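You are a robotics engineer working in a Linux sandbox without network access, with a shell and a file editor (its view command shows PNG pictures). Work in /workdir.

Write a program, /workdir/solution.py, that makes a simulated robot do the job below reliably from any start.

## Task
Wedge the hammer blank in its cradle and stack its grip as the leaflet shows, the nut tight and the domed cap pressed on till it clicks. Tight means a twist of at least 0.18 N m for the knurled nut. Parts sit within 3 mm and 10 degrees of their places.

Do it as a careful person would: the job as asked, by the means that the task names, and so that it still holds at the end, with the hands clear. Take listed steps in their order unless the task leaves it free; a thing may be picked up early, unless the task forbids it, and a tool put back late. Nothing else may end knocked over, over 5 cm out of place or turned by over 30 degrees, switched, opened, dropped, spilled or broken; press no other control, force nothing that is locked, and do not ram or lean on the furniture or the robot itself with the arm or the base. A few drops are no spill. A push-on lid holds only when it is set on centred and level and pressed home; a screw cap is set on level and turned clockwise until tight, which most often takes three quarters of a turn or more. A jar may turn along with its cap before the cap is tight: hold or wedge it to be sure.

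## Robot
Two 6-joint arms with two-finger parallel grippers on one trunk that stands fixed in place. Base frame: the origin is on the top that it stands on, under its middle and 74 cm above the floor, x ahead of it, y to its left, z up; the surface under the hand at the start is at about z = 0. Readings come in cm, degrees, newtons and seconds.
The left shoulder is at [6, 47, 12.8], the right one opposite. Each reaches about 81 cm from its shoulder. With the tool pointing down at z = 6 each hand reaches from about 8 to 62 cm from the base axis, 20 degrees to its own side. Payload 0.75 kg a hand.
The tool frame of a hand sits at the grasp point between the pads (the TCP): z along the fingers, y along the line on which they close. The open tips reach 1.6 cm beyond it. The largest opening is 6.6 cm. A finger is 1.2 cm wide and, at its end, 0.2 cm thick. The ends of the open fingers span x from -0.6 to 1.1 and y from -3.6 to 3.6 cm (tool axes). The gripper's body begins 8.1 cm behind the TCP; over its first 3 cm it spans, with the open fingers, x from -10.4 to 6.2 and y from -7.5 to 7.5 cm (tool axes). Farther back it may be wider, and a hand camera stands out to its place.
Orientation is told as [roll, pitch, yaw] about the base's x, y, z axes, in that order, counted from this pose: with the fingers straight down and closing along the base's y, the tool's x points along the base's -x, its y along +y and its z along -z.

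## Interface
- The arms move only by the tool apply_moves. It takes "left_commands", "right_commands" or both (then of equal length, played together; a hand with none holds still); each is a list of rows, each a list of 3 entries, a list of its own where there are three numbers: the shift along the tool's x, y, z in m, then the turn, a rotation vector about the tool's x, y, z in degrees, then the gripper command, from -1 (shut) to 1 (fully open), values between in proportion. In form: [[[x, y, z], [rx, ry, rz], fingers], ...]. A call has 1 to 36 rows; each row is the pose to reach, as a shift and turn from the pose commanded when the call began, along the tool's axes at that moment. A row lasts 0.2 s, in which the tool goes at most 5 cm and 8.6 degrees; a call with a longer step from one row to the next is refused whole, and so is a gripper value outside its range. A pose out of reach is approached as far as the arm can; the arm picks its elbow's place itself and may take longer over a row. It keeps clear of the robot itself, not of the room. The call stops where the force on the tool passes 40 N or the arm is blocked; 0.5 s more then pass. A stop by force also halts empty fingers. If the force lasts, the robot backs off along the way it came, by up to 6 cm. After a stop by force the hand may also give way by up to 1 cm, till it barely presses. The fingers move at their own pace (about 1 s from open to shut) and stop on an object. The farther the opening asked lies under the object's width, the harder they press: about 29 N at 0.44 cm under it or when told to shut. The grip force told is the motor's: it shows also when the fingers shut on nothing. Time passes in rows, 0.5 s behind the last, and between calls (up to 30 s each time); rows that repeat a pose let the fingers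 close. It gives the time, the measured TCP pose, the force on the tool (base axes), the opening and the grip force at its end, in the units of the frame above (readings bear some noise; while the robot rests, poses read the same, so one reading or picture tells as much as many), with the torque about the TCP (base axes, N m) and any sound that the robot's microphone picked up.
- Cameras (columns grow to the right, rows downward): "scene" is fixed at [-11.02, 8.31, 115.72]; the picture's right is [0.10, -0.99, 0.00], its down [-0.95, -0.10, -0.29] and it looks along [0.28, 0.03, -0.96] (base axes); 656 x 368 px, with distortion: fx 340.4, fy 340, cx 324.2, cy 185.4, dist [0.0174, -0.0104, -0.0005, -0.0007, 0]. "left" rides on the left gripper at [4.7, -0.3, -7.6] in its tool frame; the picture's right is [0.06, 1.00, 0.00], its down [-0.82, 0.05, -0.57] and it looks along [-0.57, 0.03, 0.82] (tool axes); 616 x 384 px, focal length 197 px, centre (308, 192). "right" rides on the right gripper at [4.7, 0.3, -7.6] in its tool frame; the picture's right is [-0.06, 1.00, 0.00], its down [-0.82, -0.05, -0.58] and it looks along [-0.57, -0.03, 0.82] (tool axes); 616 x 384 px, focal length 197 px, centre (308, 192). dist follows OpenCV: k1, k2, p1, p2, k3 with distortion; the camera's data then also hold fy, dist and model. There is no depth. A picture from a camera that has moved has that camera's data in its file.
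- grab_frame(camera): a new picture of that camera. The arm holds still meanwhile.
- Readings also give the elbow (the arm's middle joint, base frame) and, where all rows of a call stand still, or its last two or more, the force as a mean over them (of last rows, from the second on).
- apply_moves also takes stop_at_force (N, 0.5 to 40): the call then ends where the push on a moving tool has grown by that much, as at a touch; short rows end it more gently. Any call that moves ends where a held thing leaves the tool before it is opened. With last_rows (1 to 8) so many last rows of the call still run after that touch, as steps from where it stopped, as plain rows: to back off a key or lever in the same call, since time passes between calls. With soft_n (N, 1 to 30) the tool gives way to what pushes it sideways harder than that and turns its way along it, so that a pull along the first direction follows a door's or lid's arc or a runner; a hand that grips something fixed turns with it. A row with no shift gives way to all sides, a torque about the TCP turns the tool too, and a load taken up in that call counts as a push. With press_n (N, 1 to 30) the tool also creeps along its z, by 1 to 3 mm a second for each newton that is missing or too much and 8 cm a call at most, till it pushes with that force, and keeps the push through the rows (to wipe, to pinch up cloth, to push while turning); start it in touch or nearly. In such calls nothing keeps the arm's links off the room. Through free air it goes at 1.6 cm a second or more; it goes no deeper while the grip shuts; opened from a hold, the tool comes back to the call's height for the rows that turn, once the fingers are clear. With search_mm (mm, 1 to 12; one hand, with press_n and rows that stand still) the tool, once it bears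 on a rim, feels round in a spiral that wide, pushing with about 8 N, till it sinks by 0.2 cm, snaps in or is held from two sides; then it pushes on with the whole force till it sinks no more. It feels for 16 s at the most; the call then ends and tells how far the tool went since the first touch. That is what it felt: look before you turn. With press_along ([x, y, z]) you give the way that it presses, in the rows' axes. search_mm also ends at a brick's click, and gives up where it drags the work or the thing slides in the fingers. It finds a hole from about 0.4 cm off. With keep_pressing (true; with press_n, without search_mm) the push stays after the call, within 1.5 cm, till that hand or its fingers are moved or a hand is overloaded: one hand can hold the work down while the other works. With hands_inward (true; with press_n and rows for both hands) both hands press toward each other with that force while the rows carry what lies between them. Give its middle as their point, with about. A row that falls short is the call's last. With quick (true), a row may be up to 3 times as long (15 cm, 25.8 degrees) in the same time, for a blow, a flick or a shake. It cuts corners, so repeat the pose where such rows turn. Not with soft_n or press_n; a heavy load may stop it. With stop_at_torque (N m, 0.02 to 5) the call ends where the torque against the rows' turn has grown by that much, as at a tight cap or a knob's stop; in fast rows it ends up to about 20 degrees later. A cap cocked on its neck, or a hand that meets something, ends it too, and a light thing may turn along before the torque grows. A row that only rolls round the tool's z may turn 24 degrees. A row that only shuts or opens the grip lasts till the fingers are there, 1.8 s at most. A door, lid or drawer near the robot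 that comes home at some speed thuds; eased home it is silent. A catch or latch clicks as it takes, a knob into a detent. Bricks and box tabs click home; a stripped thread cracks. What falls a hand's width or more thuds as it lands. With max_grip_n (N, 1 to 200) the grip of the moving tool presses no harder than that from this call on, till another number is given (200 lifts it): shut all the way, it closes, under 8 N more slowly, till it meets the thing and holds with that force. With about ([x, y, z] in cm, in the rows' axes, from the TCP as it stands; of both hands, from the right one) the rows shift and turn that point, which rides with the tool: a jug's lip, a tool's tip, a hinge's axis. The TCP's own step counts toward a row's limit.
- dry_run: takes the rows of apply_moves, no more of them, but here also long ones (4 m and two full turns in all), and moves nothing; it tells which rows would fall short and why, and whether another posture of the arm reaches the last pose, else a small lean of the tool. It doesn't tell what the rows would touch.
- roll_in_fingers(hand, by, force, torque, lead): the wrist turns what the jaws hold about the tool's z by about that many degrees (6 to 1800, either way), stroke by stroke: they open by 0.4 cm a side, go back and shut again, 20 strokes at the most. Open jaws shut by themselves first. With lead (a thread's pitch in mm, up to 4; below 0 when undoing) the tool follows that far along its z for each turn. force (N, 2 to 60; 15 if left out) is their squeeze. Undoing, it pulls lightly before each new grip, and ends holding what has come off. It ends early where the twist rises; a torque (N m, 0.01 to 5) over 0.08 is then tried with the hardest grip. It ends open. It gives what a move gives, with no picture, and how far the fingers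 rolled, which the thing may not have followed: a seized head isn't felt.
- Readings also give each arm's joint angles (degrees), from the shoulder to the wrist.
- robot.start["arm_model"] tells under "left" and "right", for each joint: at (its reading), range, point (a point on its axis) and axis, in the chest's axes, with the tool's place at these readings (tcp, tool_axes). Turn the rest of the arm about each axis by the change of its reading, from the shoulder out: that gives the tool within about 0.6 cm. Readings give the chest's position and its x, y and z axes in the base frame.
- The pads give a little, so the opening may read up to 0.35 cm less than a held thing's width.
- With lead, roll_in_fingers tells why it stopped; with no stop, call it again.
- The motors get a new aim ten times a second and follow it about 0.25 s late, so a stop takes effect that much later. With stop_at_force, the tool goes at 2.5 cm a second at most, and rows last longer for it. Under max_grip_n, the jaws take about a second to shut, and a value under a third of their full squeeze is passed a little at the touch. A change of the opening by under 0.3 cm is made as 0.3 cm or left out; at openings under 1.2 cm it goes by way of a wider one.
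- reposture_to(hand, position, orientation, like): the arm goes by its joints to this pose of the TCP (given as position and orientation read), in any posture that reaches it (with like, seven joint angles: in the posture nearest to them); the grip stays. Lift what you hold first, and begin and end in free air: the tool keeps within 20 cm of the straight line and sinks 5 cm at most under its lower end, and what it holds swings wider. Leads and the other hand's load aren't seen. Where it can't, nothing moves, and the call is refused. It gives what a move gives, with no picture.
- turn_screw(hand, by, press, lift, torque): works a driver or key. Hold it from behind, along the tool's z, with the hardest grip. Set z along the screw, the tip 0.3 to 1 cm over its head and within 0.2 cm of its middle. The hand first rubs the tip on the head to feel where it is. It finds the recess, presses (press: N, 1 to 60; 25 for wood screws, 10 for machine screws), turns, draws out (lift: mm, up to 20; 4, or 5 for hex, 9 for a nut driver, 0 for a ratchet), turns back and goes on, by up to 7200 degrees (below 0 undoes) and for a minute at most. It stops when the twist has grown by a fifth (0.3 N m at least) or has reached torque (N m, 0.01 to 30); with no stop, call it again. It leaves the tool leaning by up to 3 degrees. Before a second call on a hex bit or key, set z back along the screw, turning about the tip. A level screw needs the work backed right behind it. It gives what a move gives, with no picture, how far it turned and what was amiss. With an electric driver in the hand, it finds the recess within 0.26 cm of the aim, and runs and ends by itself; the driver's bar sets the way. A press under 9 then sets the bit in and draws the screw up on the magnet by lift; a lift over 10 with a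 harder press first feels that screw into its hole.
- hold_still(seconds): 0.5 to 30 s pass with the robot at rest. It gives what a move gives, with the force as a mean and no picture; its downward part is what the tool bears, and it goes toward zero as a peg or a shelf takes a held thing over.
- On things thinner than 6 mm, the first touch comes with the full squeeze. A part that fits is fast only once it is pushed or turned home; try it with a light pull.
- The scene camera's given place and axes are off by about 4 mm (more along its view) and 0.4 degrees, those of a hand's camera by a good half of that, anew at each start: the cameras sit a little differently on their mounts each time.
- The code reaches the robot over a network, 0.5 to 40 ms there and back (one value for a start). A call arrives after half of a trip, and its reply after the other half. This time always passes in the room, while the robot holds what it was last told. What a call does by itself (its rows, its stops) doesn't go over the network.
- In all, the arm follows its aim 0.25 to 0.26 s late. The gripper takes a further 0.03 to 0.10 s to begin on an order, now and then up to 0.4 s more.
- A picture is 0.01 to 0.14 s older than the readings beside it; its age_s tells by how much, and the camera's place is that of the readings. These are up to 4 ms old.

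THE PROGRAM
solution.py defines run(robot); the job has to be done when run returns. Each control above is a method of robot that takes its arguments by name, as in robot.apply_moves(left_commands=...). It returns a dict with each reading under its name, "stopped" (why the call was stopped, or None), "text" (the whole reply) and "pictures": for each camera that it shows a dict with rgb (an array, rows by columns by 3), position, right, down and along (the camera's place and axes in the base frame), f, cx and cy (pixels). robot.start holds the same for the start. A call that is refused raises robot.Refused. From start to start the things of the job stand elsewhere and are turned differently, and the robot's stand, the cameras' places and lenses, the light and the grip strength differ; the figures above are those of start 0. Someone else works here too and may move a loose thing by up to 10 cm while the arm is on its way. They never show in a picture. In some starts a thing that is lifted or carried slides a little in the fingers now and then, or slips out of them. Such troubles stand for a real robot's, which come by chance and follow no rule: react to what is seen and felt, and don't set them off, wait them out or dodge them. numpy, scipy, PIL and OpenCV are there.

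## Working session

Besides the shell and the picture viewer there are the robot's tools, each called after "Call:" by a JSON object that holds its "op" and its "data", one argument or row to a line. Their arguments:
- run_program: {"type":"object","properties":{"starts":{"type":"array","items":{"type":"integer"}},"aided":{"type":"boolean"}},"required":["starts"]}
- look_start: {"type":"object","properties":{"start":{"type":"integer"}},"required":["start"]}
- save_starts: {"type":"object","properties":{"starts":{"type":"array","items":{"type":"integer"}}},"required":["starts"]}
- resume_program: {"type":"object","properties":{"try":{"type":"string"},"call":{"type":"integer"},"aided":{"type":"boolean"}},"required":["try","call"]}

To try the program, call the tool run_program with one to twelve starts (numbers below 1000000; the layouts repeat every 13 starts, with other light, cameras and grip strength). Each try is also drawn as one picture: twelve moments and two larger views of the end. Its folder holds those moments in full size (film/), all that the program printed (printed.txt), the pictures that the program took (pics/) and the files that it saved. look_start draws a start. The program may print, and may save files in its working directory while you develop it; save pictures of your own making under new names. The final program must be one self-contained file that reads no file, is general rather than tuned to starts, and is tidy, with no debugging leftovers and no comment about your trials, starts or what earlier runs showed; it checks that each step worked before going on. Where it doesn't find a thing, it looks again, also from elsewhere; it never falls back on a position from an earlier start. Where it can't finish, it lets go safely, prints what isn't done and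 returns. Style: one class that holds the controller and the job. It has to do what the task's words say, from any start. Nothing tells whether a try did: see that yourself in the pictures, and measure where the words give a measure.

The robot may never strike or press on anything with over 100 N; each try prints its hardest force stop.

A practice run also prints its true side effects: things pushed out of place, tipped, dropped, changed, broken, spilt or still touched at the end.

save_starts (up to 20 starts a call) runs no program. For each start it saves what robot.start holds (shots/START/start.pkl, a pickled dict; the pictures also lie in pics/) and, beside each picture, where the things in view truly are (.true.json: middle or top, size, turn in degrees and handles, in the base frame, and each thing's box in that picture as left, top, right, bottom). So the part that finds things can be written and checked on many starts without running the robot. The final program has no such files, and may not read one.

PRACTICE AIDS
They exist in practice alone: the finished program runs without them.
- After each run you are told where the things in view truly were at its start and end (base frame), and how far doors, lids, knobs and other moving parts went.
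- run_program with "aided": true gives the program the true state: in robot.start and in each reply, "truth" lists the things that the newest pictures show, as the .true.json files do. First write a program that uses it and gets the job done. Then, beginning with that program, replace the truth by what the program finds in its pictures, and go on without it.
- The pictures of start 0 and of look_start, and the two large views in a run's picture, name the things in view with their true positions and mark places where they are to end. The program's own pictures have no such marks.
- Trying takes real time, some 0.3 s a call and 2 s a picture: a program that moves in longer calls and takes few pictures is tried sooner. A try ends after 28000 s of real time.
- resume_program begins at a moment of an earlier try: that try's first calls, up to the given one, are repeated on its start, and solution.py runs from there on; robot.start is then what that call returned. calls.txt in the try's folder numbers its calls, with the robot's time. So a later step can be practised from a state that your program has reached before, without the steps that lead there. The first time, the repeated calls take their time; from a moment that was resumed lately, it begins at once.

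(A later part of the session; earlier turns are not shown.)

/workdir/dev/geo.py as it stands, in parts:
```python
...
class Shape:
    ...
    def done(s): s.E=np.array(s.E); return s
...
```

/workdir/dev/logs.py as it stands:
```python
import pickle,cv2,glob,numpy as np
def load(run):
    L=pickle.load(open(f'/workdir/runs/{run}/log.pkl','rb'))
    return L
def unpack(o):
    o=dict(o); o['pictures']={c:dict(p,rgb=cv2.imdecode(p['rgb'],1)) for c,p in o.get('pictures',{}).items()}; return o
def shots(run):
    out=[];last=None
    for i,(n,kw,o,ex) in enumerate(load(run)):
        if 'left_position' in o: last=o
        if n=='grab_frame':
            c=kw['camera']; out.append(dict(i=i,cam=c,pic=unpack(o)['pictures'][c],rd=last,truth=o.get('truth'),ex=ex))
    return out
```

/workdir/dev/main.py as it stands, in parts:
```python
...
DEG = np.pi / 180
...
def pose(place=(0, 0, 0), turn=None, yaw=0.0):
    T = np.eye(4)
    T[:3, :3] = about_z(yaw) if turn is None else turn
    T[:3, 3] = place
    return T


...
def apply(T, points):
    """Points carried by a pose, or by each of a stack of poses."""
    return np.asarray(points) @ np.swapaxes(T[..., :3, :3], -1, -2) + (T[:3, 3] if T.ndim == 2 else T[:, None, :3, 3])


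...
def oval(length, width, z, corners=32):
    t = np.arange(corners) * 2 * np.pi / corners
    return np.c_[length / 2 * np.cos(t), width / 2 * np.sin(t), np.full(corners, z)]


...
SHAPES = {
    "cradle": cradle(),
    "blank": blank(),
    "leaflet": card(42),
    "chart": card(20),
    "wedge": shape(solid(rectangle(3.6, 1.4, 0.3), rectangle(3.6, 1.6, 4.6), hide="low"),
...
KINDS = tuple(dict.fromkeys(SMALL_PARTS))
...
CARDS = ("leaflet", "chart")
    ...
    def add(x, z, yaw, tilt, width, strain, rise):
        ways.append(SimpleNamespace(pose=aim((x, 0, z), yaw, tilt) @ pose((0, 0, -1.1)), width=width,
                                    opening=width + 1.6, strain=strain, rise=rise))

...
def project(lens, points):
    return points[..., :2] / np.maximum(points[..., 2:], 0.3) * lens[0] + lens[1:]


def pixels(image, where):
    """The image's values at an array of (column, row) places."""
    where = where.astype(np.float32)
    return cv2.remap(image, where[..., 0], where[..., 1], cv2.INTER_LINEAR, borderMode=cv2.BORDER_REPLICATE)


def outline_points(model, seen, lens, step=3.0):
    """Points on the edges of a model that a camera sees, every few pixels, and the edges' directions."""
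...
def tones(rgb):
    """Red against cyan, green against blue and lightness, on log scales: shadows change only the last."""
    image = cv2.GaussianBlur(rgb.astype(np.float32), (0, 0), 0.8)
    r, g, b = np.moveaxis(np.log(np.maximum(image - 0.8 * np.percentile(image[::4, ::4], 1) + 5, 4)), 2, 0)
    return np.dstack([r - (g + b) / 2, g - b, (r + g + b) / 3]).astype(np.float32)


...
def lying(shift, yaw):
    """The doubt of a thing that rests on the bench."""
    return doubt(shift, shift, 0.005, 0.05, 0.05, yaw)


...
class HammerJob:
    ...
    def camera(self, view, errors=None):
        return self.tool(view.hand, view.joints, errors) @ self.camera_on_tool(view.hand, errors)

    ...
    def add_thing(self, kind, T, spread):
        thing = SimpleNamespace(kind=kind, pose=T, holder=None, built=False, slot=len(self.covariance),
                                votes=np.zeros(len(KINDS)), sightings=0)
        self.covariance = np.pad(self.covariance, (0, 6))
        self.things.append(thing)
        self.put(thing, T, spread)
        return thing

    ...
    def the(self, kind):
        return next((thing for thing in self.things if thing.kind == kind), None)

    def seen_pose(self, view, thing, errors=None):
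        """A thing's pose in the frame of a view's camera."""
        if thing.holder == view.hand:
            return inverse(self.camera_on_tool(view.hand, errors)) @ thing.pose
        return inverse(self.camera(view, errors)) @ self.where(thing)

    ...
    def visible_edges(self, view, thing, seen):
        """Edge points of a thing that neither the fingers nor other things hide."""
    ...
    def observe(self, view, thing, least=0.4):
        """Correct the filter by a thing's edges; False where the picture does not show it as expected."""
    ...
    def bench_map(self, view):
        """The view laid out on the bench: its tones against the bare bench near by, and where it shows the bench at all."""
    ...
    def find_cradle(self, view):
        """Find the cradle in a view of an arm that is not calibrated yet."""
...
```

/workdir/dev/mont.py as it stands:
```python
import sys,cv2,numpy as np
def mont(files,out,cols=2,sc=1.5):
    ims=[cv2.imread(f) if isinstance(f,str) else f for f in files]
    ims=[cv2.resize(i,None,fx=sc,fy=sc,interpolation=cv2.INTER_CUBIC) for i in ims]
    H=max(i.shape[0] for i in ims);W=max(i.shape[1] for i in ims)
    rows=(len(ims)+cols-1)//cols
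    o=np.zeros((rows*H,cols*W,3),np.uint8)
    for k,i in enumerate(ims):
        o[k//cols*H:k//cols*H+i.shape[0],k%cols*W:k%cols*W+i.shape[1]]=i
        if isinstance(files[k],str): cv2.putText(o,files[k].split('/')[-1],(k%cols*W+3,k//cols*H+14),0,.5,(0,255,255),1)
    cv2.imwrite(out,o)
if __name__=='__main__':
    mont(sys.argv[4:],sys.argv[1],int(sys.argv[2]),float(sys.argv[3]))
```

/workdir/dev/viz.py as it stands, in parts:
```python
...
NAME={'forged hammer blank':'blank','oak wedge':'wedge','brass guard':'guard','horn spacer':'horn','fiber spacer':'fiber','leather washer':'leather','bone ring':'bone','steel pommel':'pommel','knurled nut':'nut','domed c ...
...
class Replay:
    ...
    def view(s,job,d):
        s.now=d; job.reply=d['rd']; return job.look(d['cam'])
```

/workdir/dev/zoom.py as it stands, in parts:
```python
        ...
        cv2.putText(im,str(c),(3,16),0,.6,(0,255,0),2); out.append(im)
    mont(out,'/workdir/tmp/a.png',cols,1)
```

Call:
{"op": "run_program", "data": {
  "starts": [14,15,16,18,20,21,23,24,25],
  "aided": true
}}

```text
start 14: the program ran to its end; ended at 57 s after 29 calls; force stops 0; side effects: none; picture: runs/023_start14/film.png
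truly, at the start (base frame, cm): forged hammer blank middle [34.4, 19.9, 9.4], turned -107.0 degrees; oak wedge middle [19.0, -22.1, 2.3], turned -70.0 degrees; brass guard middle [2.0, -26.2, 0.4], turned -84.0 degrees; horn spacer middle [12.4, 10.2, 0.5], turned -86.0 degrees; fiber spacer middle [27.5, -25.6, 0.4], turned -128.0 degrees; leather washer middle [28.9, 24.5, 0.6], turned -84.0 degrees; leather washer middle [7.4, -21.9, 0.6], turned -70.0 degrees; bone ring middle [1.0, 26.6, 0.6], turned -62.0 degrees; leather washer middle [24.5, -35.7, 0.6], turned -76.0 degrees; leather washer middle [4.8, 10.4, 0.6], turned -107.0 degrees; fiber spacer middle [16.4, 32.6, 0.4], turned -93.0 degrees; horn spacer middle [7.0, -27.9, 0.5], turned -77.0 degrees; steel pommel middle [22.5, 28.7, 0.5], turned -65.0 degrees; knurled nut middle [13.2, -21.8, 0.6], turned -116.0 degrees; domed cap middle [29.3, -21.0, 0.8], turned -110.0 degrees; mug middle [49.0, -49.5, 4.8], turned -99.0 degrees
truly, at the end (base frame, cm): forged hammer blank middle [34.4, 19.9, 9.4], turned -107.0 degrees; oak wedge middle [19.0, -22.1, 2.3], turned -70.0 degrees; brass guard middle [2.0, -26.2, 0.4], turned -84.0 degrees; horn spacer middle [12.4, 10.2, 0.5], turned -86.0 degrees; fiber spacer middle [27.5, -25.6, 0.4], turned -128.0 degrees; leather washer middle [28.9, 24.5, 0.6], turned -84.0 degrees; leather washer middle [7.4, -21.9, 0.6], turned -70.0 degrees; bone ring middle [1.0, 26.6, 0.6], turned -62.0 degrees; leather washer middle [24.5, -35.7, 0.6], turned -76.0 degrees; leather washer middle [4.8, 10.4, 0.6], turned -107.0 degrees; fiber spacer middle [16.4, 32.6, 0.4], turned -93.0 degrees; horn spacer middle [7.0, -27.9, 0.5], turned -77.0 degrees; steel pommel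 middle [22.5, 28.7, 0.5], turned -65.0 degrees; knurled nut middle [13.2, -21.8, 0.6], turned -116.0 degrees; domed cap middle [29.3, -21.0, 0.8], turned -110.0 degrees; grip chart middle [43.3, -29.2, 13.3], turned -81.0 degrees
calls 29 real 53 cpu 1

start 15: the program ran to its end; ended at 57 s after 29 calls; force stops 0; side effects: none; picture: runs/023_start15/film.png
truly, at the start (base frame, cm): forged hammer blank middle [25.9, 16.5, 9.4], turned -80.0 degrees; oak wedge middle [33.9, -8.0, 2.3], turned -89.0 degrees; brass guard middle [8.8, -33.3, 0.4], turned -145.0 degrees; horn spacer middle [0.2, 10.4, 0.5], turned -102.0 degrees; fiber spacer middle [20.0, -19.2, 0.4], turned -107.0 degrees; leather washer middle [26.2, 30.7, 0.6], turned -67.0 degrees; leather washer middle [2.6, -17.8, 0.6], turned -37.0 degrees; bone ring middle [10.1, 30.4, 0.6], turned -87.0 degrees; leather washer middle [8.8, -20.0, 0.6], turned -69.0 degrees; leather washer middle [17.4, 19.6, 0.6], turned -81.0 degrees; fiber spacer middle [20.1, 28.8, 0.4], turned -70.0 degrees; horn spacer middle [21.3, -25.5, 0.5], turned -44.0 degrees; steel pommel middle [2.0, 28.8, 0.5], turned -100.0 degrees; knurled nut middle [11.6, -9.1, 0.6], turned -59.0 degrees; mug middle [49.0, -44.5, 4.8], turned -99.0 degrees; grip chart middle [40.6, -23.3, 13.3], turned -100.0 degrees
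truly, at the end (base frame, cm): forged hammer blank middle [25.9, 16.5, 9.4], turned -80.0 degrees; oak wedge middle [33.9, -8.0, 2.3], turned -89.0 degrees; brass guard middle [8.8, -33.3, 0.4], turned -145.0 degrees; horn spacer middle [0.2, 10.4, 0.5], turned -102.0 degrees; fiber spacer middle [20.0, -19.2, 0.4], turned -107.0 degrees; leather washer middle [26.2, 30.7, 0.6], turned -67.0 degrees; leather washer middle [2.6, -17.8, 0.6], turned -37.0 degrees; bone ring middle [10.1, 30.4, 0.6], turned -87.0 degrees; leather washer middle [8.8, -20.0, 0.6], turned -69.0 degrees; leather washer middle [17.4, 19.6, 0.6], turned -81.0 degrees; fiber spacer middle [20.1, 28.8, 0.4], turned -70.0 degrees; horn spacer middle [21.3, -25.5, 0.5], turned -44.0 degrees; steel pommel middle [2.0, 28.8, 0.5], turned -100.0 degrees; knurled nut middle [11.6, -9.1, 0.6], turned -59.0 degrees; domed cap middle [14.9, -14.4, 0.8], turned -84.0 degrees; grip chart middle [40.6, -23.3, 13.3], turned -100.0 degrees
calls 29 real 53 cpu 1

start 16: the program ran to its end; ended at 58 s after 29 calls; force stops 0; side effects: none; picture: runs/023_start16/film.png
truly, at the start (base frame, cm): forged hammer blank middle [23.1, 23.9, 9.4], turned -91.0 degrees; oak wedge middle [33.9, -8.3, 2.3], turned -127.0 degrees; brass guard middle [-3.1, -29.1, 0.4], turned -116.0 degrees; horn spacer middle [3.3, 11.4, 0.5], turned -57.0 degrees; fiber spacer middle [7.0, -22.2, 0.4], turned -58.0 degrees; leather washer middle [6.6, 21.1, 0.6], turned -86.0 degrees; leather washer middle [9.4, -9.1, 0.6], turned -44.0 degrees; bone ring middle [-1.2, 23.8, 0.6], turned -72.0 degrees; leather washer middle [7.8, -34.2, 0.6], turned -71.0 degrees; leather washer middle [12.3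, 17.0, 0.6], turned -95.0 degrees; fiber spacer middle [5.7, 34.4, 0.4], turned -52.0 degrees; horn spacer middle [1.4, -17.0, 0.5], turned -116.0 degrees; steel pommel middle [28.9, 15.6, 0.5], turned -87.0 degrees; knurled nut middle [17.9, -22.4, 0.6], turned -108.0 degrees; domed cap middle [21.5, -28.6, 0.8], turned -107.0 degrees; mug middle [49.0, -49.5, 4.8], turned -99.0 degrees
truly, at the end (base frame, cm): forged hammer blank middle [23.1, 23.9, 9.4], turned -91.0 degrees; oak wedge middle [33.9, -8.3, 2.3], turned -127.0 degrees; brass guard middle [-3.1, -29.1, 0.4], turned -116.0 degrees; horn spacer middle [3.3, 11.4, 0.5], turned -57.0 degrees; fiber spacer middle [7.0, -22.2, 0.4], turned -58.0 degrees; leather washer middle [6.6, 21.1, 0.6], turned -86.0 degrees; leather washer middle [9.4, -9.1, 0.6], turned -44.0 degrees; bone ring middle [-1.2, 23.8, 0.6], turned -72.0 degrees; leather washer middle [7.8, -34.2, 0.6], turned -71.0 degrees; leather washer middle [12.3, 17.0, 0.6], turned -95.0 degrees; fiber spacer middle [5.7, 34.4, 0.4], turned -52.0 degrees; horn spacer middle [1.4, -17.0, 0.5], turned -116.0 degrees; steel pommel middle [28.9, 15.6, 0.5], turned -87.0 degrees; knurled nut middle [17.9, -22.4, 0.6], turned -108.0 degrees; domed cap middle [21.5, -28.6, 0.8], turned -107.0 degrees; grip chart middle [41.0, -25.7, 13.3], turned -65.0 degrees
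calls 29 real 56 cpu 2

start 18: the program ran to its end; ended at 57 s after 29 calls; force stops 0; side effects: none; picture: runs/023_start18/film.png
truly, at the start (base frame, cm): forged hammer blank middle [31.3, 12.5, 9.4], turned -74.0 degrees; oak wedge middle [14.0, -12.5, 2.3], turned -121.0 degrees; brass guard middle [2.7, -29.9, 0.4], turned -109.0 degrees; horn spacer middle [8.7, 22.1, 0.5], turned -66.0 degrees; fiber spacer middle [10.0, -22.9, 0.4], turned -122.0 degrees; leather washer middle [22.0, 19.9, 0.6], turned -143.0 degrees; leather washer middle [5.3, -10.6, 0.6], turned -63.0 degrees; bone ring middle [1.6, 13.5, 0.6], turned -96.0 degrees; leather washer middle [10.1, -32.8, 0.6], turned -95.0 degrees; leather washer middle [8.6, 4.8, 0.6], turned -87.0 degrees; fiber spacer middle [7.1, 30.1, 0.4], turned -104.0 degrees; horn spacer middle [21.3, -33.1, 0.5], turned -91.0 degrees; steel pommel middle [16.1, 25.7, 0.5], turned -82.0 degrees; knurled nut middle [19.2, -16.3, 0.6], turned -95.0 degrees; domed cap middle [21.7, -28.1, 0.8], turned -113.0 degrees; mug middle [49.0, -49.5, 4.8], turned -99.0 degrees
truly, at the end (base frame, cm): forged hammer blank middle [31.3, 12.5, 9.4], turned -74.0 degrees; oak wedge middle [14.0, -12.5, 2.3], turned -121.0 degrees; brass guard middle [2.7, -29.9, 0.4], turned -109.0 degrees; horn spacer middle [8.7, 22.1, 0.5], turned -66.0 degrees; fiber spacer middle [10.0, -22.9, 0.4], turned -122.0 degrees; leather washer middle [22.0, 19.9, 0.6], turned -143.0 degrees; leather washer middle [5.3, -10.6, 0.6], turned -63.0 degrees; bone ring middle [1.6, 13.5, 0.6], turned -96.0 degrees; leather washer middle [10.1, -32.8, 0.6], turned -95.0 degrees; leather washer middle [8.6, 4.8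, 0.6], turned -87.0 degrees; fiber spacer middle [7.1, 30.1, 0.4], turned -104.0 degrees; horn spacer middle [21.3, -33.1, 0.5], turned -91.0 degrees; steel pommel middle [16.1, 25.7, 0.5], turned -82.0 degrees; knurled nut middle [19.2, -16.3, 0.6], turned -95.0 degrees; domed cap middle [21.7, -28.1, 0.8], turned -113.0 degrees; grip chart middle [39.4, -27.5, 13.3], turned -108.0 degrees
calls 29 real 56 cpu 1

start 20: the program ran to its end; ended at 58 s after 29 calls; force stops 0; side effects: none; picture: runs/023_start20/film.png
truly, at the start (base frame, cm): forged hammer blank middle [29.4, 23.2, 9.4], turned -107.0 degrees; oak wedge middle [22.3, -25.1, 2.3], turned -69.0 degrees; brass guard middle [1.7, -31.6, 0.4], turned -79.0 degrees; horn spacer middle [4.4, 10.4, 0.5], turned -49.0 degrees; fiber spacer middle [27.1, -20.6, 0.4], turned -114.0 degrees; leather washer middle [22.4, 29.2, 0.6], turned -99.0 degrees; leather washer middle [9.8, -21.5, 0.6], turned -90.0 degrees; bone ring middle [8.1, 25.6, 0.6], turned -103.0 degrees; leather washer middle [20.2, -34.4, 0.6], turned -88.0 degrees; leather washer middle [16.6, 16.7, 0.6], turned -89.0 degrees; fiber spacer middle [6.8, 31.2, 0.4], turned -36.0 degrees; horn spacer middle [11.6, -26.3, 0.5], turned -91.0 degrees; steel pommel middle [19.0, 22.9, 0.5], turned -101.0 degrees; knurled nut middle [16.6, -21.6, 0.6], turned -116.0 degrees; domed cap middle [27.1, -27.2, 0.8], turned -91.0 degrees; mug middle [49.0, -49.5, 4.8], turned -99.0 degrees
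truly, at the end (base frame, cm): forged hammer blank middle [29.4, 23.2, 9.4], turned -107.0 degrees; oak wedge middle [22.3, -25.1, 2.3], turned -69.0 degrees; brass guard middle [1.7, -31.6, 0.4], turned -79.0 degrees; horn spacer middle [4.4, 10.4, 0.5], turned -49.0 degrees; fiber spacer middle [27.1, -20.6, 0.4], turned -114.0 degrees; leather washer middle [22.4, 29.2, 0.6], turned -99.0 degrees; leather washer middle [9.8, -21.5, 0.6], turned -90.0 degrees; bone ring middle [8.1, 25.6, 0.6], turned -103.0 degrees; leather washer middle [20.2, -34.4, 0.6], turned -88.0 degrees; leather washer middle [16.6, 16.7, 0.6], turned -89.0 degrees; fiber spacer middle [6.8, 31.2, 0.4], turned -36.0 degrees; horn spacer middle [11.6, -26.3, 0.5], turned -91.0 degrees; steel pommel middle [19.0, 22.9, 0.5], turned -101.0 degrees; knurled nut middle [16.6, -21.6, 0.6], turned -116.0 degrees; domed cap middle [27.1, -27.2, 0.8], turned -91.0 degrees; grip chart middle [47.0, -27.8, 13.3], turned -69.0 degrees
calls 29 real 56 cpu 1

start 21: the program ran to its end; ended at 59 s after 29 calls; force stops 0; side effects: none; picture: runs/023_start21/film.png
truly, at the start (base frame, cm): forged hammer blank middle [25.5, 27.1, 9.4], turned -64.0 degrees; oak wedge middle [19.1, -13.4, 2.3], turned -57.0 degrees; brass guard middle [0.4, -34.7, 0.4], turned -140.0 degrees; horn spacer middle [3.1, 9.6, 0.5], turned -92.0 degrees; fiber spacer middle [6.6, -12.3, 0.4], turned -94.0 degrees; leather washer middle [-2.2, 33.1, 0.6], turned -116.0 degrees; leather washer middle [9.7, -18.9, 0.6], turned -78.0 degrees; bone ring middle [-4.5, 23.6, 0.6], turned -79.0 degrees; leather washer middle [17.8, -25.1, 0.6], turned -82.0 degrees; leather washer middle [10.0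, 16.0, 0.6], turned -80.0 degrees; fiber spacer middle [14.4, 33.2, 0.4], turned -83.0 degrees; horn spacer middle [-3.3, -11.7, 0.5], turned -71.0 degrees; steel pommel middle [9.5, 28.9, 0.5], turned -93.0 degrees; knurled nut middle [13.2, -13.3, 0.6], turned -77.0 degrees; domed cap middle [23.9, -21.9, 0.8], turned -102.0 degrees; mug middle [44.0, -44.5, 4.8], turned -99.0 degrees
truly, at the end (base frame, cm): forged hammer blank middle [25.5, 27.1, 9.4], turned -64.0 degrees; oak wedge middle [19.1, -13.4, 2.3], turned -57.0 degrees; brass guard middle [0.4, -34.7, 0.4], turned -140.0 degrees; horn spacer middle [3.1, 9.6, 0.5], turned -92.0 degrees; fiber spacer middle [6.6, -12.3, 0.4], turned -94.0 degrees; leather washer middle [-2.2, 33.1, 0.6], turned -116.0 degrees; leather washer middle [9.7, -18.9, 0.6], turned -78.0 degrees; bone ring middle [-4.5, 23.6, 0.6], turned -79.0 degrees; leather washer middle [17.8, -25.1, 0.6], turned -82.0 degrees; leather washer middle [10.0, 16.0, 0.6], turned -80.0 degrees; fiber spacer middle [14.4, 33.2, 0.4], turned -83.0 degrees; horn spacer middle [-3.3, -11.7, 0.5], turned -71.0 degrees; steel pommel middle [9.5, 28.9, 0.5], turned -93.0 degrees; knurled nut middle [13.2, -13.3, 0.6], turned -77.0 degrees; domed cap middle [23.9, -21.9, 0.8], turned -102.0 degrees; grip chart middle [39.2, -24.1, 13.3], turned -88.0 degrees
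calls 29 real 54 cpu 1

start 23: the program ran to its end; ended at 57 s after 28 calls; force stops 0; side effects: none; picture: runs/023_start23/film.png
truly, at the start (base frame, cm): forged hammer blank middle [24.4, 27.1, 9.4], turned -100.0 degrees; oak wedge middle [21.5, -14.3, 2.3], turned -120.0 degrees; horn spacer middle [12.1, 10.2, 0.5], turned -104.0 degrees; fiber spacer middle [25.8, -21.8, 0.4], turned -63.0 degrees; leather washer middle [15.6, 30.6, 0.6], turned -119.0 degrees; leather washer middle [1.7, -15.6, 0.6], turned -71.0 degrees; bone ring middle [-2.4, 13.8, 0.6], turned -104.0 degrees; leather washer middle [21.4, -37.6, 0.6], turned -94.0 degrees; leather washer middle [19.0, 11.2, 0.6], turned -97.0 degrees; fiber spacer middle [8.7, 20.3, 0.4], turned -51.0 degrees; horn spacer middle [8.5, -26.9, 0.5], turned -88.0 degrees; steel pommel middle [17.3, 23.6, 0.5], turned -82.0 degrees; knurled nut middle [19.8, -23.9, 0.6], turned -86.0 degrees; domed cap middle [25.8, -27.0, 0.8], turned -61.0 degrees; leaflet middle [39.1, 14.0, 13.3], turned -89.0 degrees; masking tape middle [49.0, 45.5, 1.3], turned -81.0 degrees
truly, at the end (base frame, cm): forged hammer blank middle [24.4, 27.1, 9.4], turned -100.0 degrees; oak wedge middle [21.5, -14.3, 2.3], turned -120.0 degrees; brass guard middle [-0.9, -35.3, 0.4], turned -134.0 degrees; horn spacer middle [12.1, 10.2, 0.5], turned -104.0 degrees; fiber spacer middle [25.8, -21.8, 0.4], turned -63.0 degrees; leather washer middle [15.6, 30.6, 0.6], turned -119.0 degrees; leather washer middle [1.7, -15.6, 0.6], turned -71.0 degrees; bone ring middle [-2.4, 13.8, 0.6], turned -104.0 degrees; leather washer middle [21.4, -37.6, 0.6], turned -94.0 degrees; leather washer middle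 [19.0, 11.2, 0.6], turned -97.0 degrees; fiber spacer middle [8.7, 20.3, 0.4], turned -51.0 degrees; horn spacer middle [8.5, -26.9, 0.5], turned -88.0 degrees; steel pommel middle [17.3, 23.6, 0.5], turned -82.0 degrees; knurled nut middle [19.8, -23.9, 0.6], turned -86.0 degrees; domed cap middle [25.8, -27.0, 0.8], turned -61.0 degrees; grip chart middle [39.6, -21.7, 13.3], turned -93.0 degrees
calls 28 real 58 cpu 1

start 24: the program ran to its end; ended at 58 s after 29 calls; force stops 0; side effects: none; picture: runs/023_start24/film.png
truly, at the start (base frame, cm): forged hammer blank middle [33.3, 28.1, 9.4], turned -118.0 degrees; oak wedge middle [28.8, -3.5, 2.3], turned -109.0 degrees; brass guard middle [1.8, -21.7, 0.4], turned -137.0 degrees; horn spacer middle [6.1, 9.1, 0.5], turned -110.0 degrees; fiber spacer middle [27.0, -13.9, 0.4], turned -91.0 degrees; leather washer middle [25.9, 24.7, 0.6], turned -70.0 degrees; leather washer middle [13.1, -14.9, 0.6], turned -95.0 degrees; bone ring middle [-3.1, 21.5, 0.6], turned -69.0 degrees; leather washer middle [24.1, -22.6, 0.6], turned -69.0 degrees; leather washer middle [22.7, 13.6, 0.6], turned -133.0 degrees; fiber spacer middle [3.2, 34.7, 0.4], turned -91.0 degrees; horn spacer middle [8.0, -23.6, 0.5], turned -69.0 degrees; steel pommel middle [22.0, 32.4, 0.5], turned -92.0 degrees; knurled nut middle [20.1, -12.6, 0.6], turned -92.0 degrees; domed cap middle [25.5, -28.9, 0.8], turned -59.0 degrees; mug middle [49.0, -44.5, 4.8], turned -99.0 degrees
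truly, at the end (base frame, cm): forged hammer blank middle [33.3, 28.1, 9.4], turned -118.0 degrees; oak wedge middle [28.8, -3.5, 2.3], turned -109.0 degrees; brass guard middle [1.8, -21.7, 0.4], turned -137.0 degrees; horn spacer middle [6.1, 9.1, 0.5], turned -110.0 degrees; fiber spacer middle [27.0, -13.9, 0.4], turned -91.0 degrees; leather washer middle [25.9, 24.7, 0.6], turned -70.0 degrees; leather washer middle [13.1, -14.9, 0.6], turned -95.0 degrees; bone ring middle [-3.1, 21.5, 0.6], turned -69.0 degrees; leather washer middle [24.1, -22.6, 0.6], turned -69.0 degrees; leather washer middle [22.7, 13.6, 0.6], turned -133.0 degrees; fiber spacer middle [3.2, 34.7, 0.4], turned -91.0 degrees; horn spacer middle [8.0, -23.6, 0.5], turned -69.0 degrees; steel pommel middle [22.0, 32.4, 0.5], turned -92.0 degrees; knurled nut middle [20.1, -12.6, 0.6], turned -92.0 degrees; domed cap middle [25.5, -28.9, 0.8], turned -59.0 degrees; mug middle [49.0, -44.5, 4.8], turned -99.0 degrees
calls 29 real 51 cpu 2

start 25: the program ran to its end; ended at 58 s after 28 calls; force stops 0; side effects: none; picture: runs/023_start25/film.png
truly, at the start (base frame, cm): forged hammer blank middle [33.3, 21.7, 9.4], turned -76.0 degrees; oak wedge middle [31.3, -11.1, 2.3], turned -57.0 degrees; brass guard middle [-0.1, -27.8, 0.4], turned -155.0 degrees; horn spacer middle [9.0, 7.8, 0.5], turned -47.0 degrees; fiber spacer middle [15.8, -18.7, 0.4], turned -95.0 degrees; leather washer middle [8.4, 25.0, 0.6], turned -111.0 degrees; bone ring middle [-0.2, 25.5, 0.6], turned -69.0 degrees; leather washer middle [2.4, 11.6, 0.6], turned -84.0 degrees; fiber spacer middle [19.9, 28.7, 0.4], turned -92.0 degrees; knurled nut middle [21.9, -13.5, 0.6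], turned -108.0 degrees; domed cap middle [22.0, -25.5, 0.8], turned -120.0 degrees; leaflet middle [48.8, 8.7, 13.3], turned -91.0 degrees; masking tape middle [49.0, 45.5, 1.3], turned -81.0 degrees; grip chart middle [41.4, -28.9, 13.3], turned -102.0 degrees
truly, at the end (base frame, cm): forged hammer blank middle [33.3, 21.7, 9.4], turned -76.0 degrees; oak wedge middle [31.3, -11.1, 2.3], turned -57.0 degrees; brass guard middle [-0.1, -27.8, 0.4], turned -155.0 degrees; horn spacer middle [9.0, 7.8, 0.5], turned -47.0 degrees; fiber spacer middle [15.8, -18.7, 0.4], turned -95.0 degrees; leather washer middle [8.4, 25.0, 0.6], turned -111.0 degrees; leather washer middle [8.7, -18.2, 0.6], turned -88.0 degrees; bone ring middle [-0.2, 25.5, 0.6], turned -69.0 degrees; leather washer middle [8.0, -28.9, 0.6], turned -120.0 degrees; leather washer middle [2.4, 11.6, 0.6], turned -84.0 degrees; fiber spacer middle [19.9, 28.7, 0.4], turned -92.0 degrees; horn spacer middle [9.7, -34.6, 0.5], turned -103.0 degrees; steel pommel middle [14.9, 26.7, 0.5], turned -80.0 degrees; knurled nut middle [21.9, -13.5, 0.6], turned -108.0 degrees; domed cap middle [22.0, -25.5, 0.8], turned -120.0 degrees; grip chart middle [41.4, -28.9, 13.3], turned -102.0 degrees
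calls 28 real 58 cpu 2
```

```bash
cd /workdir && cat > tmp/t31.py <<'E'
import sys;sys.path.insert(0,'dev')
from viz import *
out=[]
for d in shots(sys.argv[1]):
    im=d['pic']['rgb'][::-1,::-1,::-1].copy()
    if d['cam']=='scene': im=cv2.resize(d['pic']['rgb'][:,:,::-1],(616,384))
    cv2.putText(im,'%d %s'%(d['i'],d['cam']),(3,16),0,.6,(0,255,0),2); out.append(im)
mont(out[:1]+out[2:],'tmp/a.png',3,1)
E
python tmp/t31.py 023_start14
```

```text
(no output)
```

View /workdir/tmp/a.png

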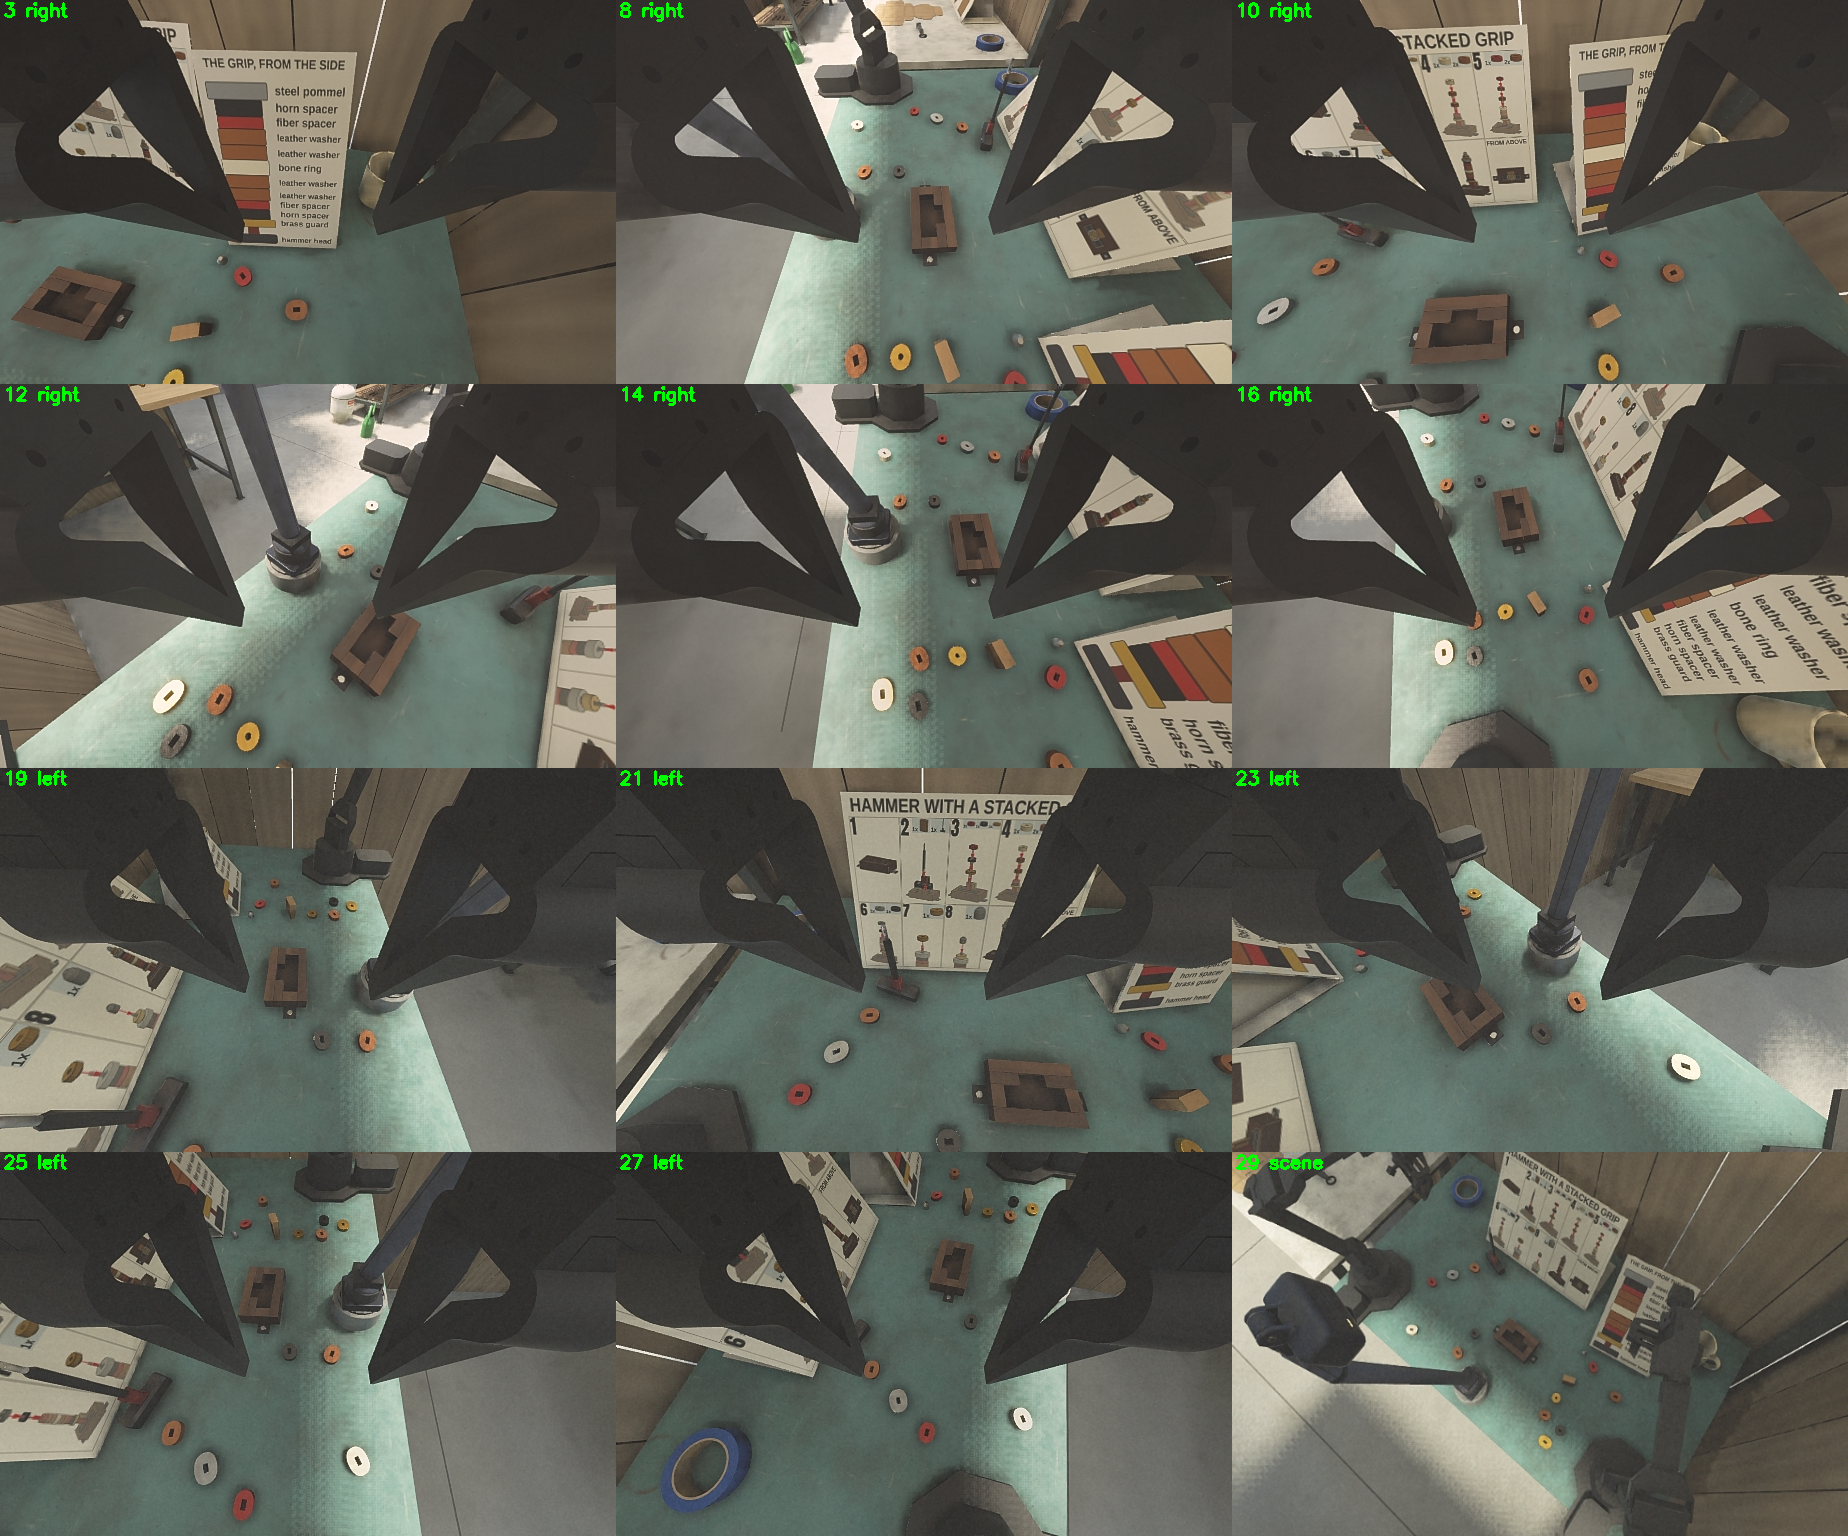

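```bash
cd /workdir && cat > dev/surv.py <<'E'
import sys;sys.path.insert(0,'/workdir/dev')
from viz import *
import glob,os,time
RUNS=['006_start0','006_start4','006_start6','006_start9']+sorted(os.path.basename(p) for p in glob.glob('/workdir/runs/023_*'))
def truths(run):
    T={}
    for n,kw,o,ex in load(run):
        for t in o.get('truth') or []:
            if t['name'] in NAME: T[(t['name'],tuple(np.round(t['centre'])))]=t
    return [(NAME[t['name']],truth_pose(t)) for t in T.values()]
def truth_pose(t):
    k=NAME[t['name']]; c=np.array(t['centre'],float); y=t['yaw']*DEG
    if k in CARDS: return pose((c[0],c[1],0),yaw=y+np.pi/2)@pose((-9.65,0,0))
    return pose((c[0],c[1],0),yaw=y)
def calibrated(run,cls=HammerJob):
    R=Replay(run); j=cls(R); V=[]; done=set(); S=[d for d in R.shots if d['cam']!='scene']
    home=[d for d in S if abs(d['rd'][d['cam']+'_position'][1])>33 and d['rd'][d['cam']+'_position'][0]>24]
    S=[d for d in S if not any(d is e for e in home)]
    for d in S:
        v=R.view(j,d); V.append(v)
        if v.hand not in done:
            if j.find_cradle(v): done.add(v.hand)
        else: j.observe(v,j.the('cradle'))
    for d in home: V.append(R.view(j,d)); j.observe(V[-1],j.the('cradle'))
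    return j,V
E
cat > tmp/t32.py <<'E'
import sys;sys.path.insert(0,'dev')
from surv import *
out=[]
for run in [RUNS[k] for k in (4,6,8,11)]:
    j,V=calibrated(run); t=time.time(); B=[j.bench_map(v) for v in V]; print(run,len(V),time.time()-t)
    W=np.array([b.shown*(30/b.reach)**2 for b in B]); T=np.array([b.tone for b in B])
    odd=np.clip((T[...,0]-.1)/.15,0,1)
    m=(odd*W).sum(0)/(W.sum(0)+1e-6); l=(T[...,2]*W).sum(0)/(W.sum(0)+1e-6)
    im=np.dstack([np.clip(128+l*100,0,255)*m,m*255,(W>0).sum(0)*25]).astype(np.uint8)
    out.append(im[::-1,::-1].copy())
mont(out,'tmp/a.png',2,1)
E
python tmp/t32.py
```

```text
023_start14 12 0.2633216381072998
023_start16 12 0.25356531143188477
023_start20 12 0.2521800994873047
023_start24 12 0.2599360942840576
```

View /workdir/tmp/a.png

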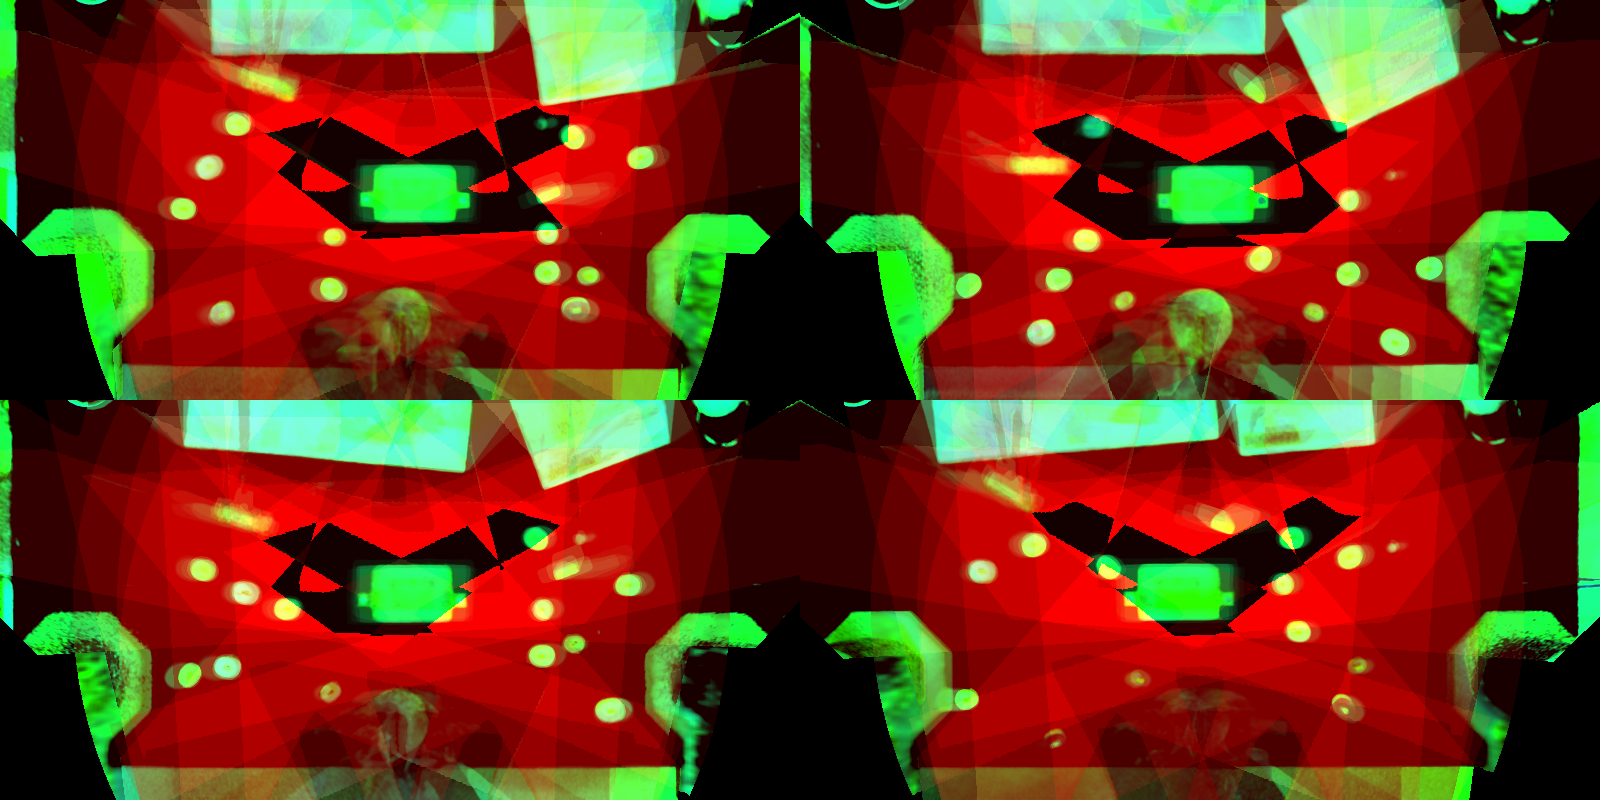

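```bash
cd /workdir && cat > tmp/t33.py <<'E'
import sys;sys.path.insert(0,'dev')
from surv import *
import pickle
rows=[]
for run in RUNS:
    j,V=calibrated(run); TT=truths(run)
    th=[j.add_thing(k,T,lying(.1,2)) for k,T in TT]
    for v in V:
        for t in th:
            if np.linalg.norm(j.camera(v)[:3,3]-t.pose[:3,3])<45 and t.kind not in CARDS: j.observe(v,t,.6)
    for v in V:
        tn=tones(v.rgb); b=j.bench_map(v)
        for t in th:
            if t.kind not in KINDS: continue
            seen=j.seen_pose(v,t); P,_=j.visible_edges(v,t,seen); full,_=outline_points(SHAPES[t.kind],seen,v.lens)
            if len(P)<.9*len(full) or len(P)<8 or np.linalg.norm(seen[:3,3])>55: continue
            s=SHAPES[t.kind].size
            top=oval(s[0]*.7,s[1]*.7,s[2],16) if t.kind not in('cap','wedge') else oval(s[0]*.6,s[1]*.6,s[2]*.8,16)
            rim=oval(s[0]+3,s[1]+3,0,24)
            a=np.median(pixels(tn,project(v.lens,apply(seen,top))[None])[0],0); r=np.median(pixels(tn,project(v.lens,apply(seen,rim))[None])[0],0)
            raw=np.median(pixels(v.rgb,project(v.lens,apply(seen,top))[None])[0],0)
            rows.append((run,t.kind,np.linalg.norm(seen[:3,3]),a,r,raw))
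pickle.dump(rows,open('tmp/col.pkl','wb'))
for k in KINDS:
    R=[r for r in rows if r[1]==k]; D=np.array([r[3]-r[4] for r in R]); A=np.array([r[3] for r in R])
    print(k,len(R),'rel',*[np.percentile(D[:,c],(2,16,50,84,98)) for c in range(3)],'abs',*[np.percentile(A[:,c],(5,50,95)) for c in range(2)])
im=np.full((700,1500,3),255,np.uint8)
col=dict(wedge=(80,160,200),guard=(0,200,255),horn=(0,0,0),fiber=(0,0,255),leather=(0,90,160),bone=(255,0,255),pommel=(255,100,0),nut=(0,160,0),cap=(200,200,0))
for r in rows:
    d=r[3]-r[4]
    cv2.circle(im,(int(100+d[0]*330),int(600-d[1]*380)),2,col[r[1]],-1); cv2.circle(im,(int(850+d[0]*330),int(350-d[2]*250)),2,col[r[1]],-1)
for i,k in enumerate(col): cv2.putText(im,k,(5,20+20*i),0,.6,col[k],2)
cv2.line(im,(100,0),(100,700),(0,0,0)); cv2.line(im,(0,600),(750,600),(0,0,0)); cv2.line(im,(850,0),(850,700),(0,0,0)); cv2.line(im,(750,350),(1500,350),(0,0,0))
cv2.imwrite('tmp/a.png',im)
E
time python tmp/t33.py
```

```text
wedge 112 rel [0.66 0.69 0.73 0.77 0.8 ] [0.35 0.36 0.38 0.4  0.42] [0.02 0.2  0.28 0.33 0.4 ] abs [0.39 0.52 0.64] [0.37 0.48 0.58]
guard 37 rel [-0.02  0.12  0.67  1.06  1.12] [-0.09 -0.07  0.74  0.95  1.01] [-0.2  -0.01  0.27  0.37  0.5 ] abs [-0.02  0.59  0.87] [-0.    0.89  1.11]
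horn 169 rel [0.1  0.17 0.23 0.32 0.36] [-0.08 -0.04  0.    0.03  0.05] [-1.01 -0.72 -0.34 -0.15  0.46] abs [-0.13  0.08  0.21] [-0.04  0.09  0.18]
fiber 143 rel [0.86 1.21 1.37 1.44 1.51] [-0.    0.01  0.04  0.06  0.08] [-0.36 -0.3  -0.24 -0.17 -0.09] abs [0.88 1.12 1.26] [0.03 0.12 0.2 ]
leather 322 rel [0.54 0.78 0.95 1.02 1.06] [0.26 0.35 0.42 0.46 0.49] [-0.22 -0.13 -0.05  0.01  0.11] abs [0.48 0.72 0.88] [0.37 0.51 0.62]
bone 52 rel [0.08 0.13 0.25 0.41 0.43] [-0.08 -0.05 -0.02  0.12  0.14] [0.18 0.32 0.59 0.88 0.92] abs [-0.02  0.06  0.22] [-0.    0.09  0.27]
pommel 80 rel [0.19 0.22 0.3  0.33 0.36] [-0.05 -0.02 -0.    0.02  0.03] [0.11 0.37 0.57 0.64 0.71] abs [-0.07  0.05  0.21] [0.01 0.09 0.18]
nut 122 rel [0.25 0.75 0.92 1.04 1.13] [0.11 0.62 0.85 0.97 1.04] [-0.21 -0.04  0.26  0.43  0.53] abs [0.31 0.7  0.91] [0.5  0.95 1.13]
cap 101 rel [0.13 0.17 0.23 0.28 0.31] [-0.04 -0.02  0.01  0.03  0.07] [-0.19 -0.1   0.01  0.15  0.31] abs [-0.16 -0.02  0.12] [-0.02  0.08  0.17]
real	0m34.942s
user	0m42.777s
sys	0m0.248s
```

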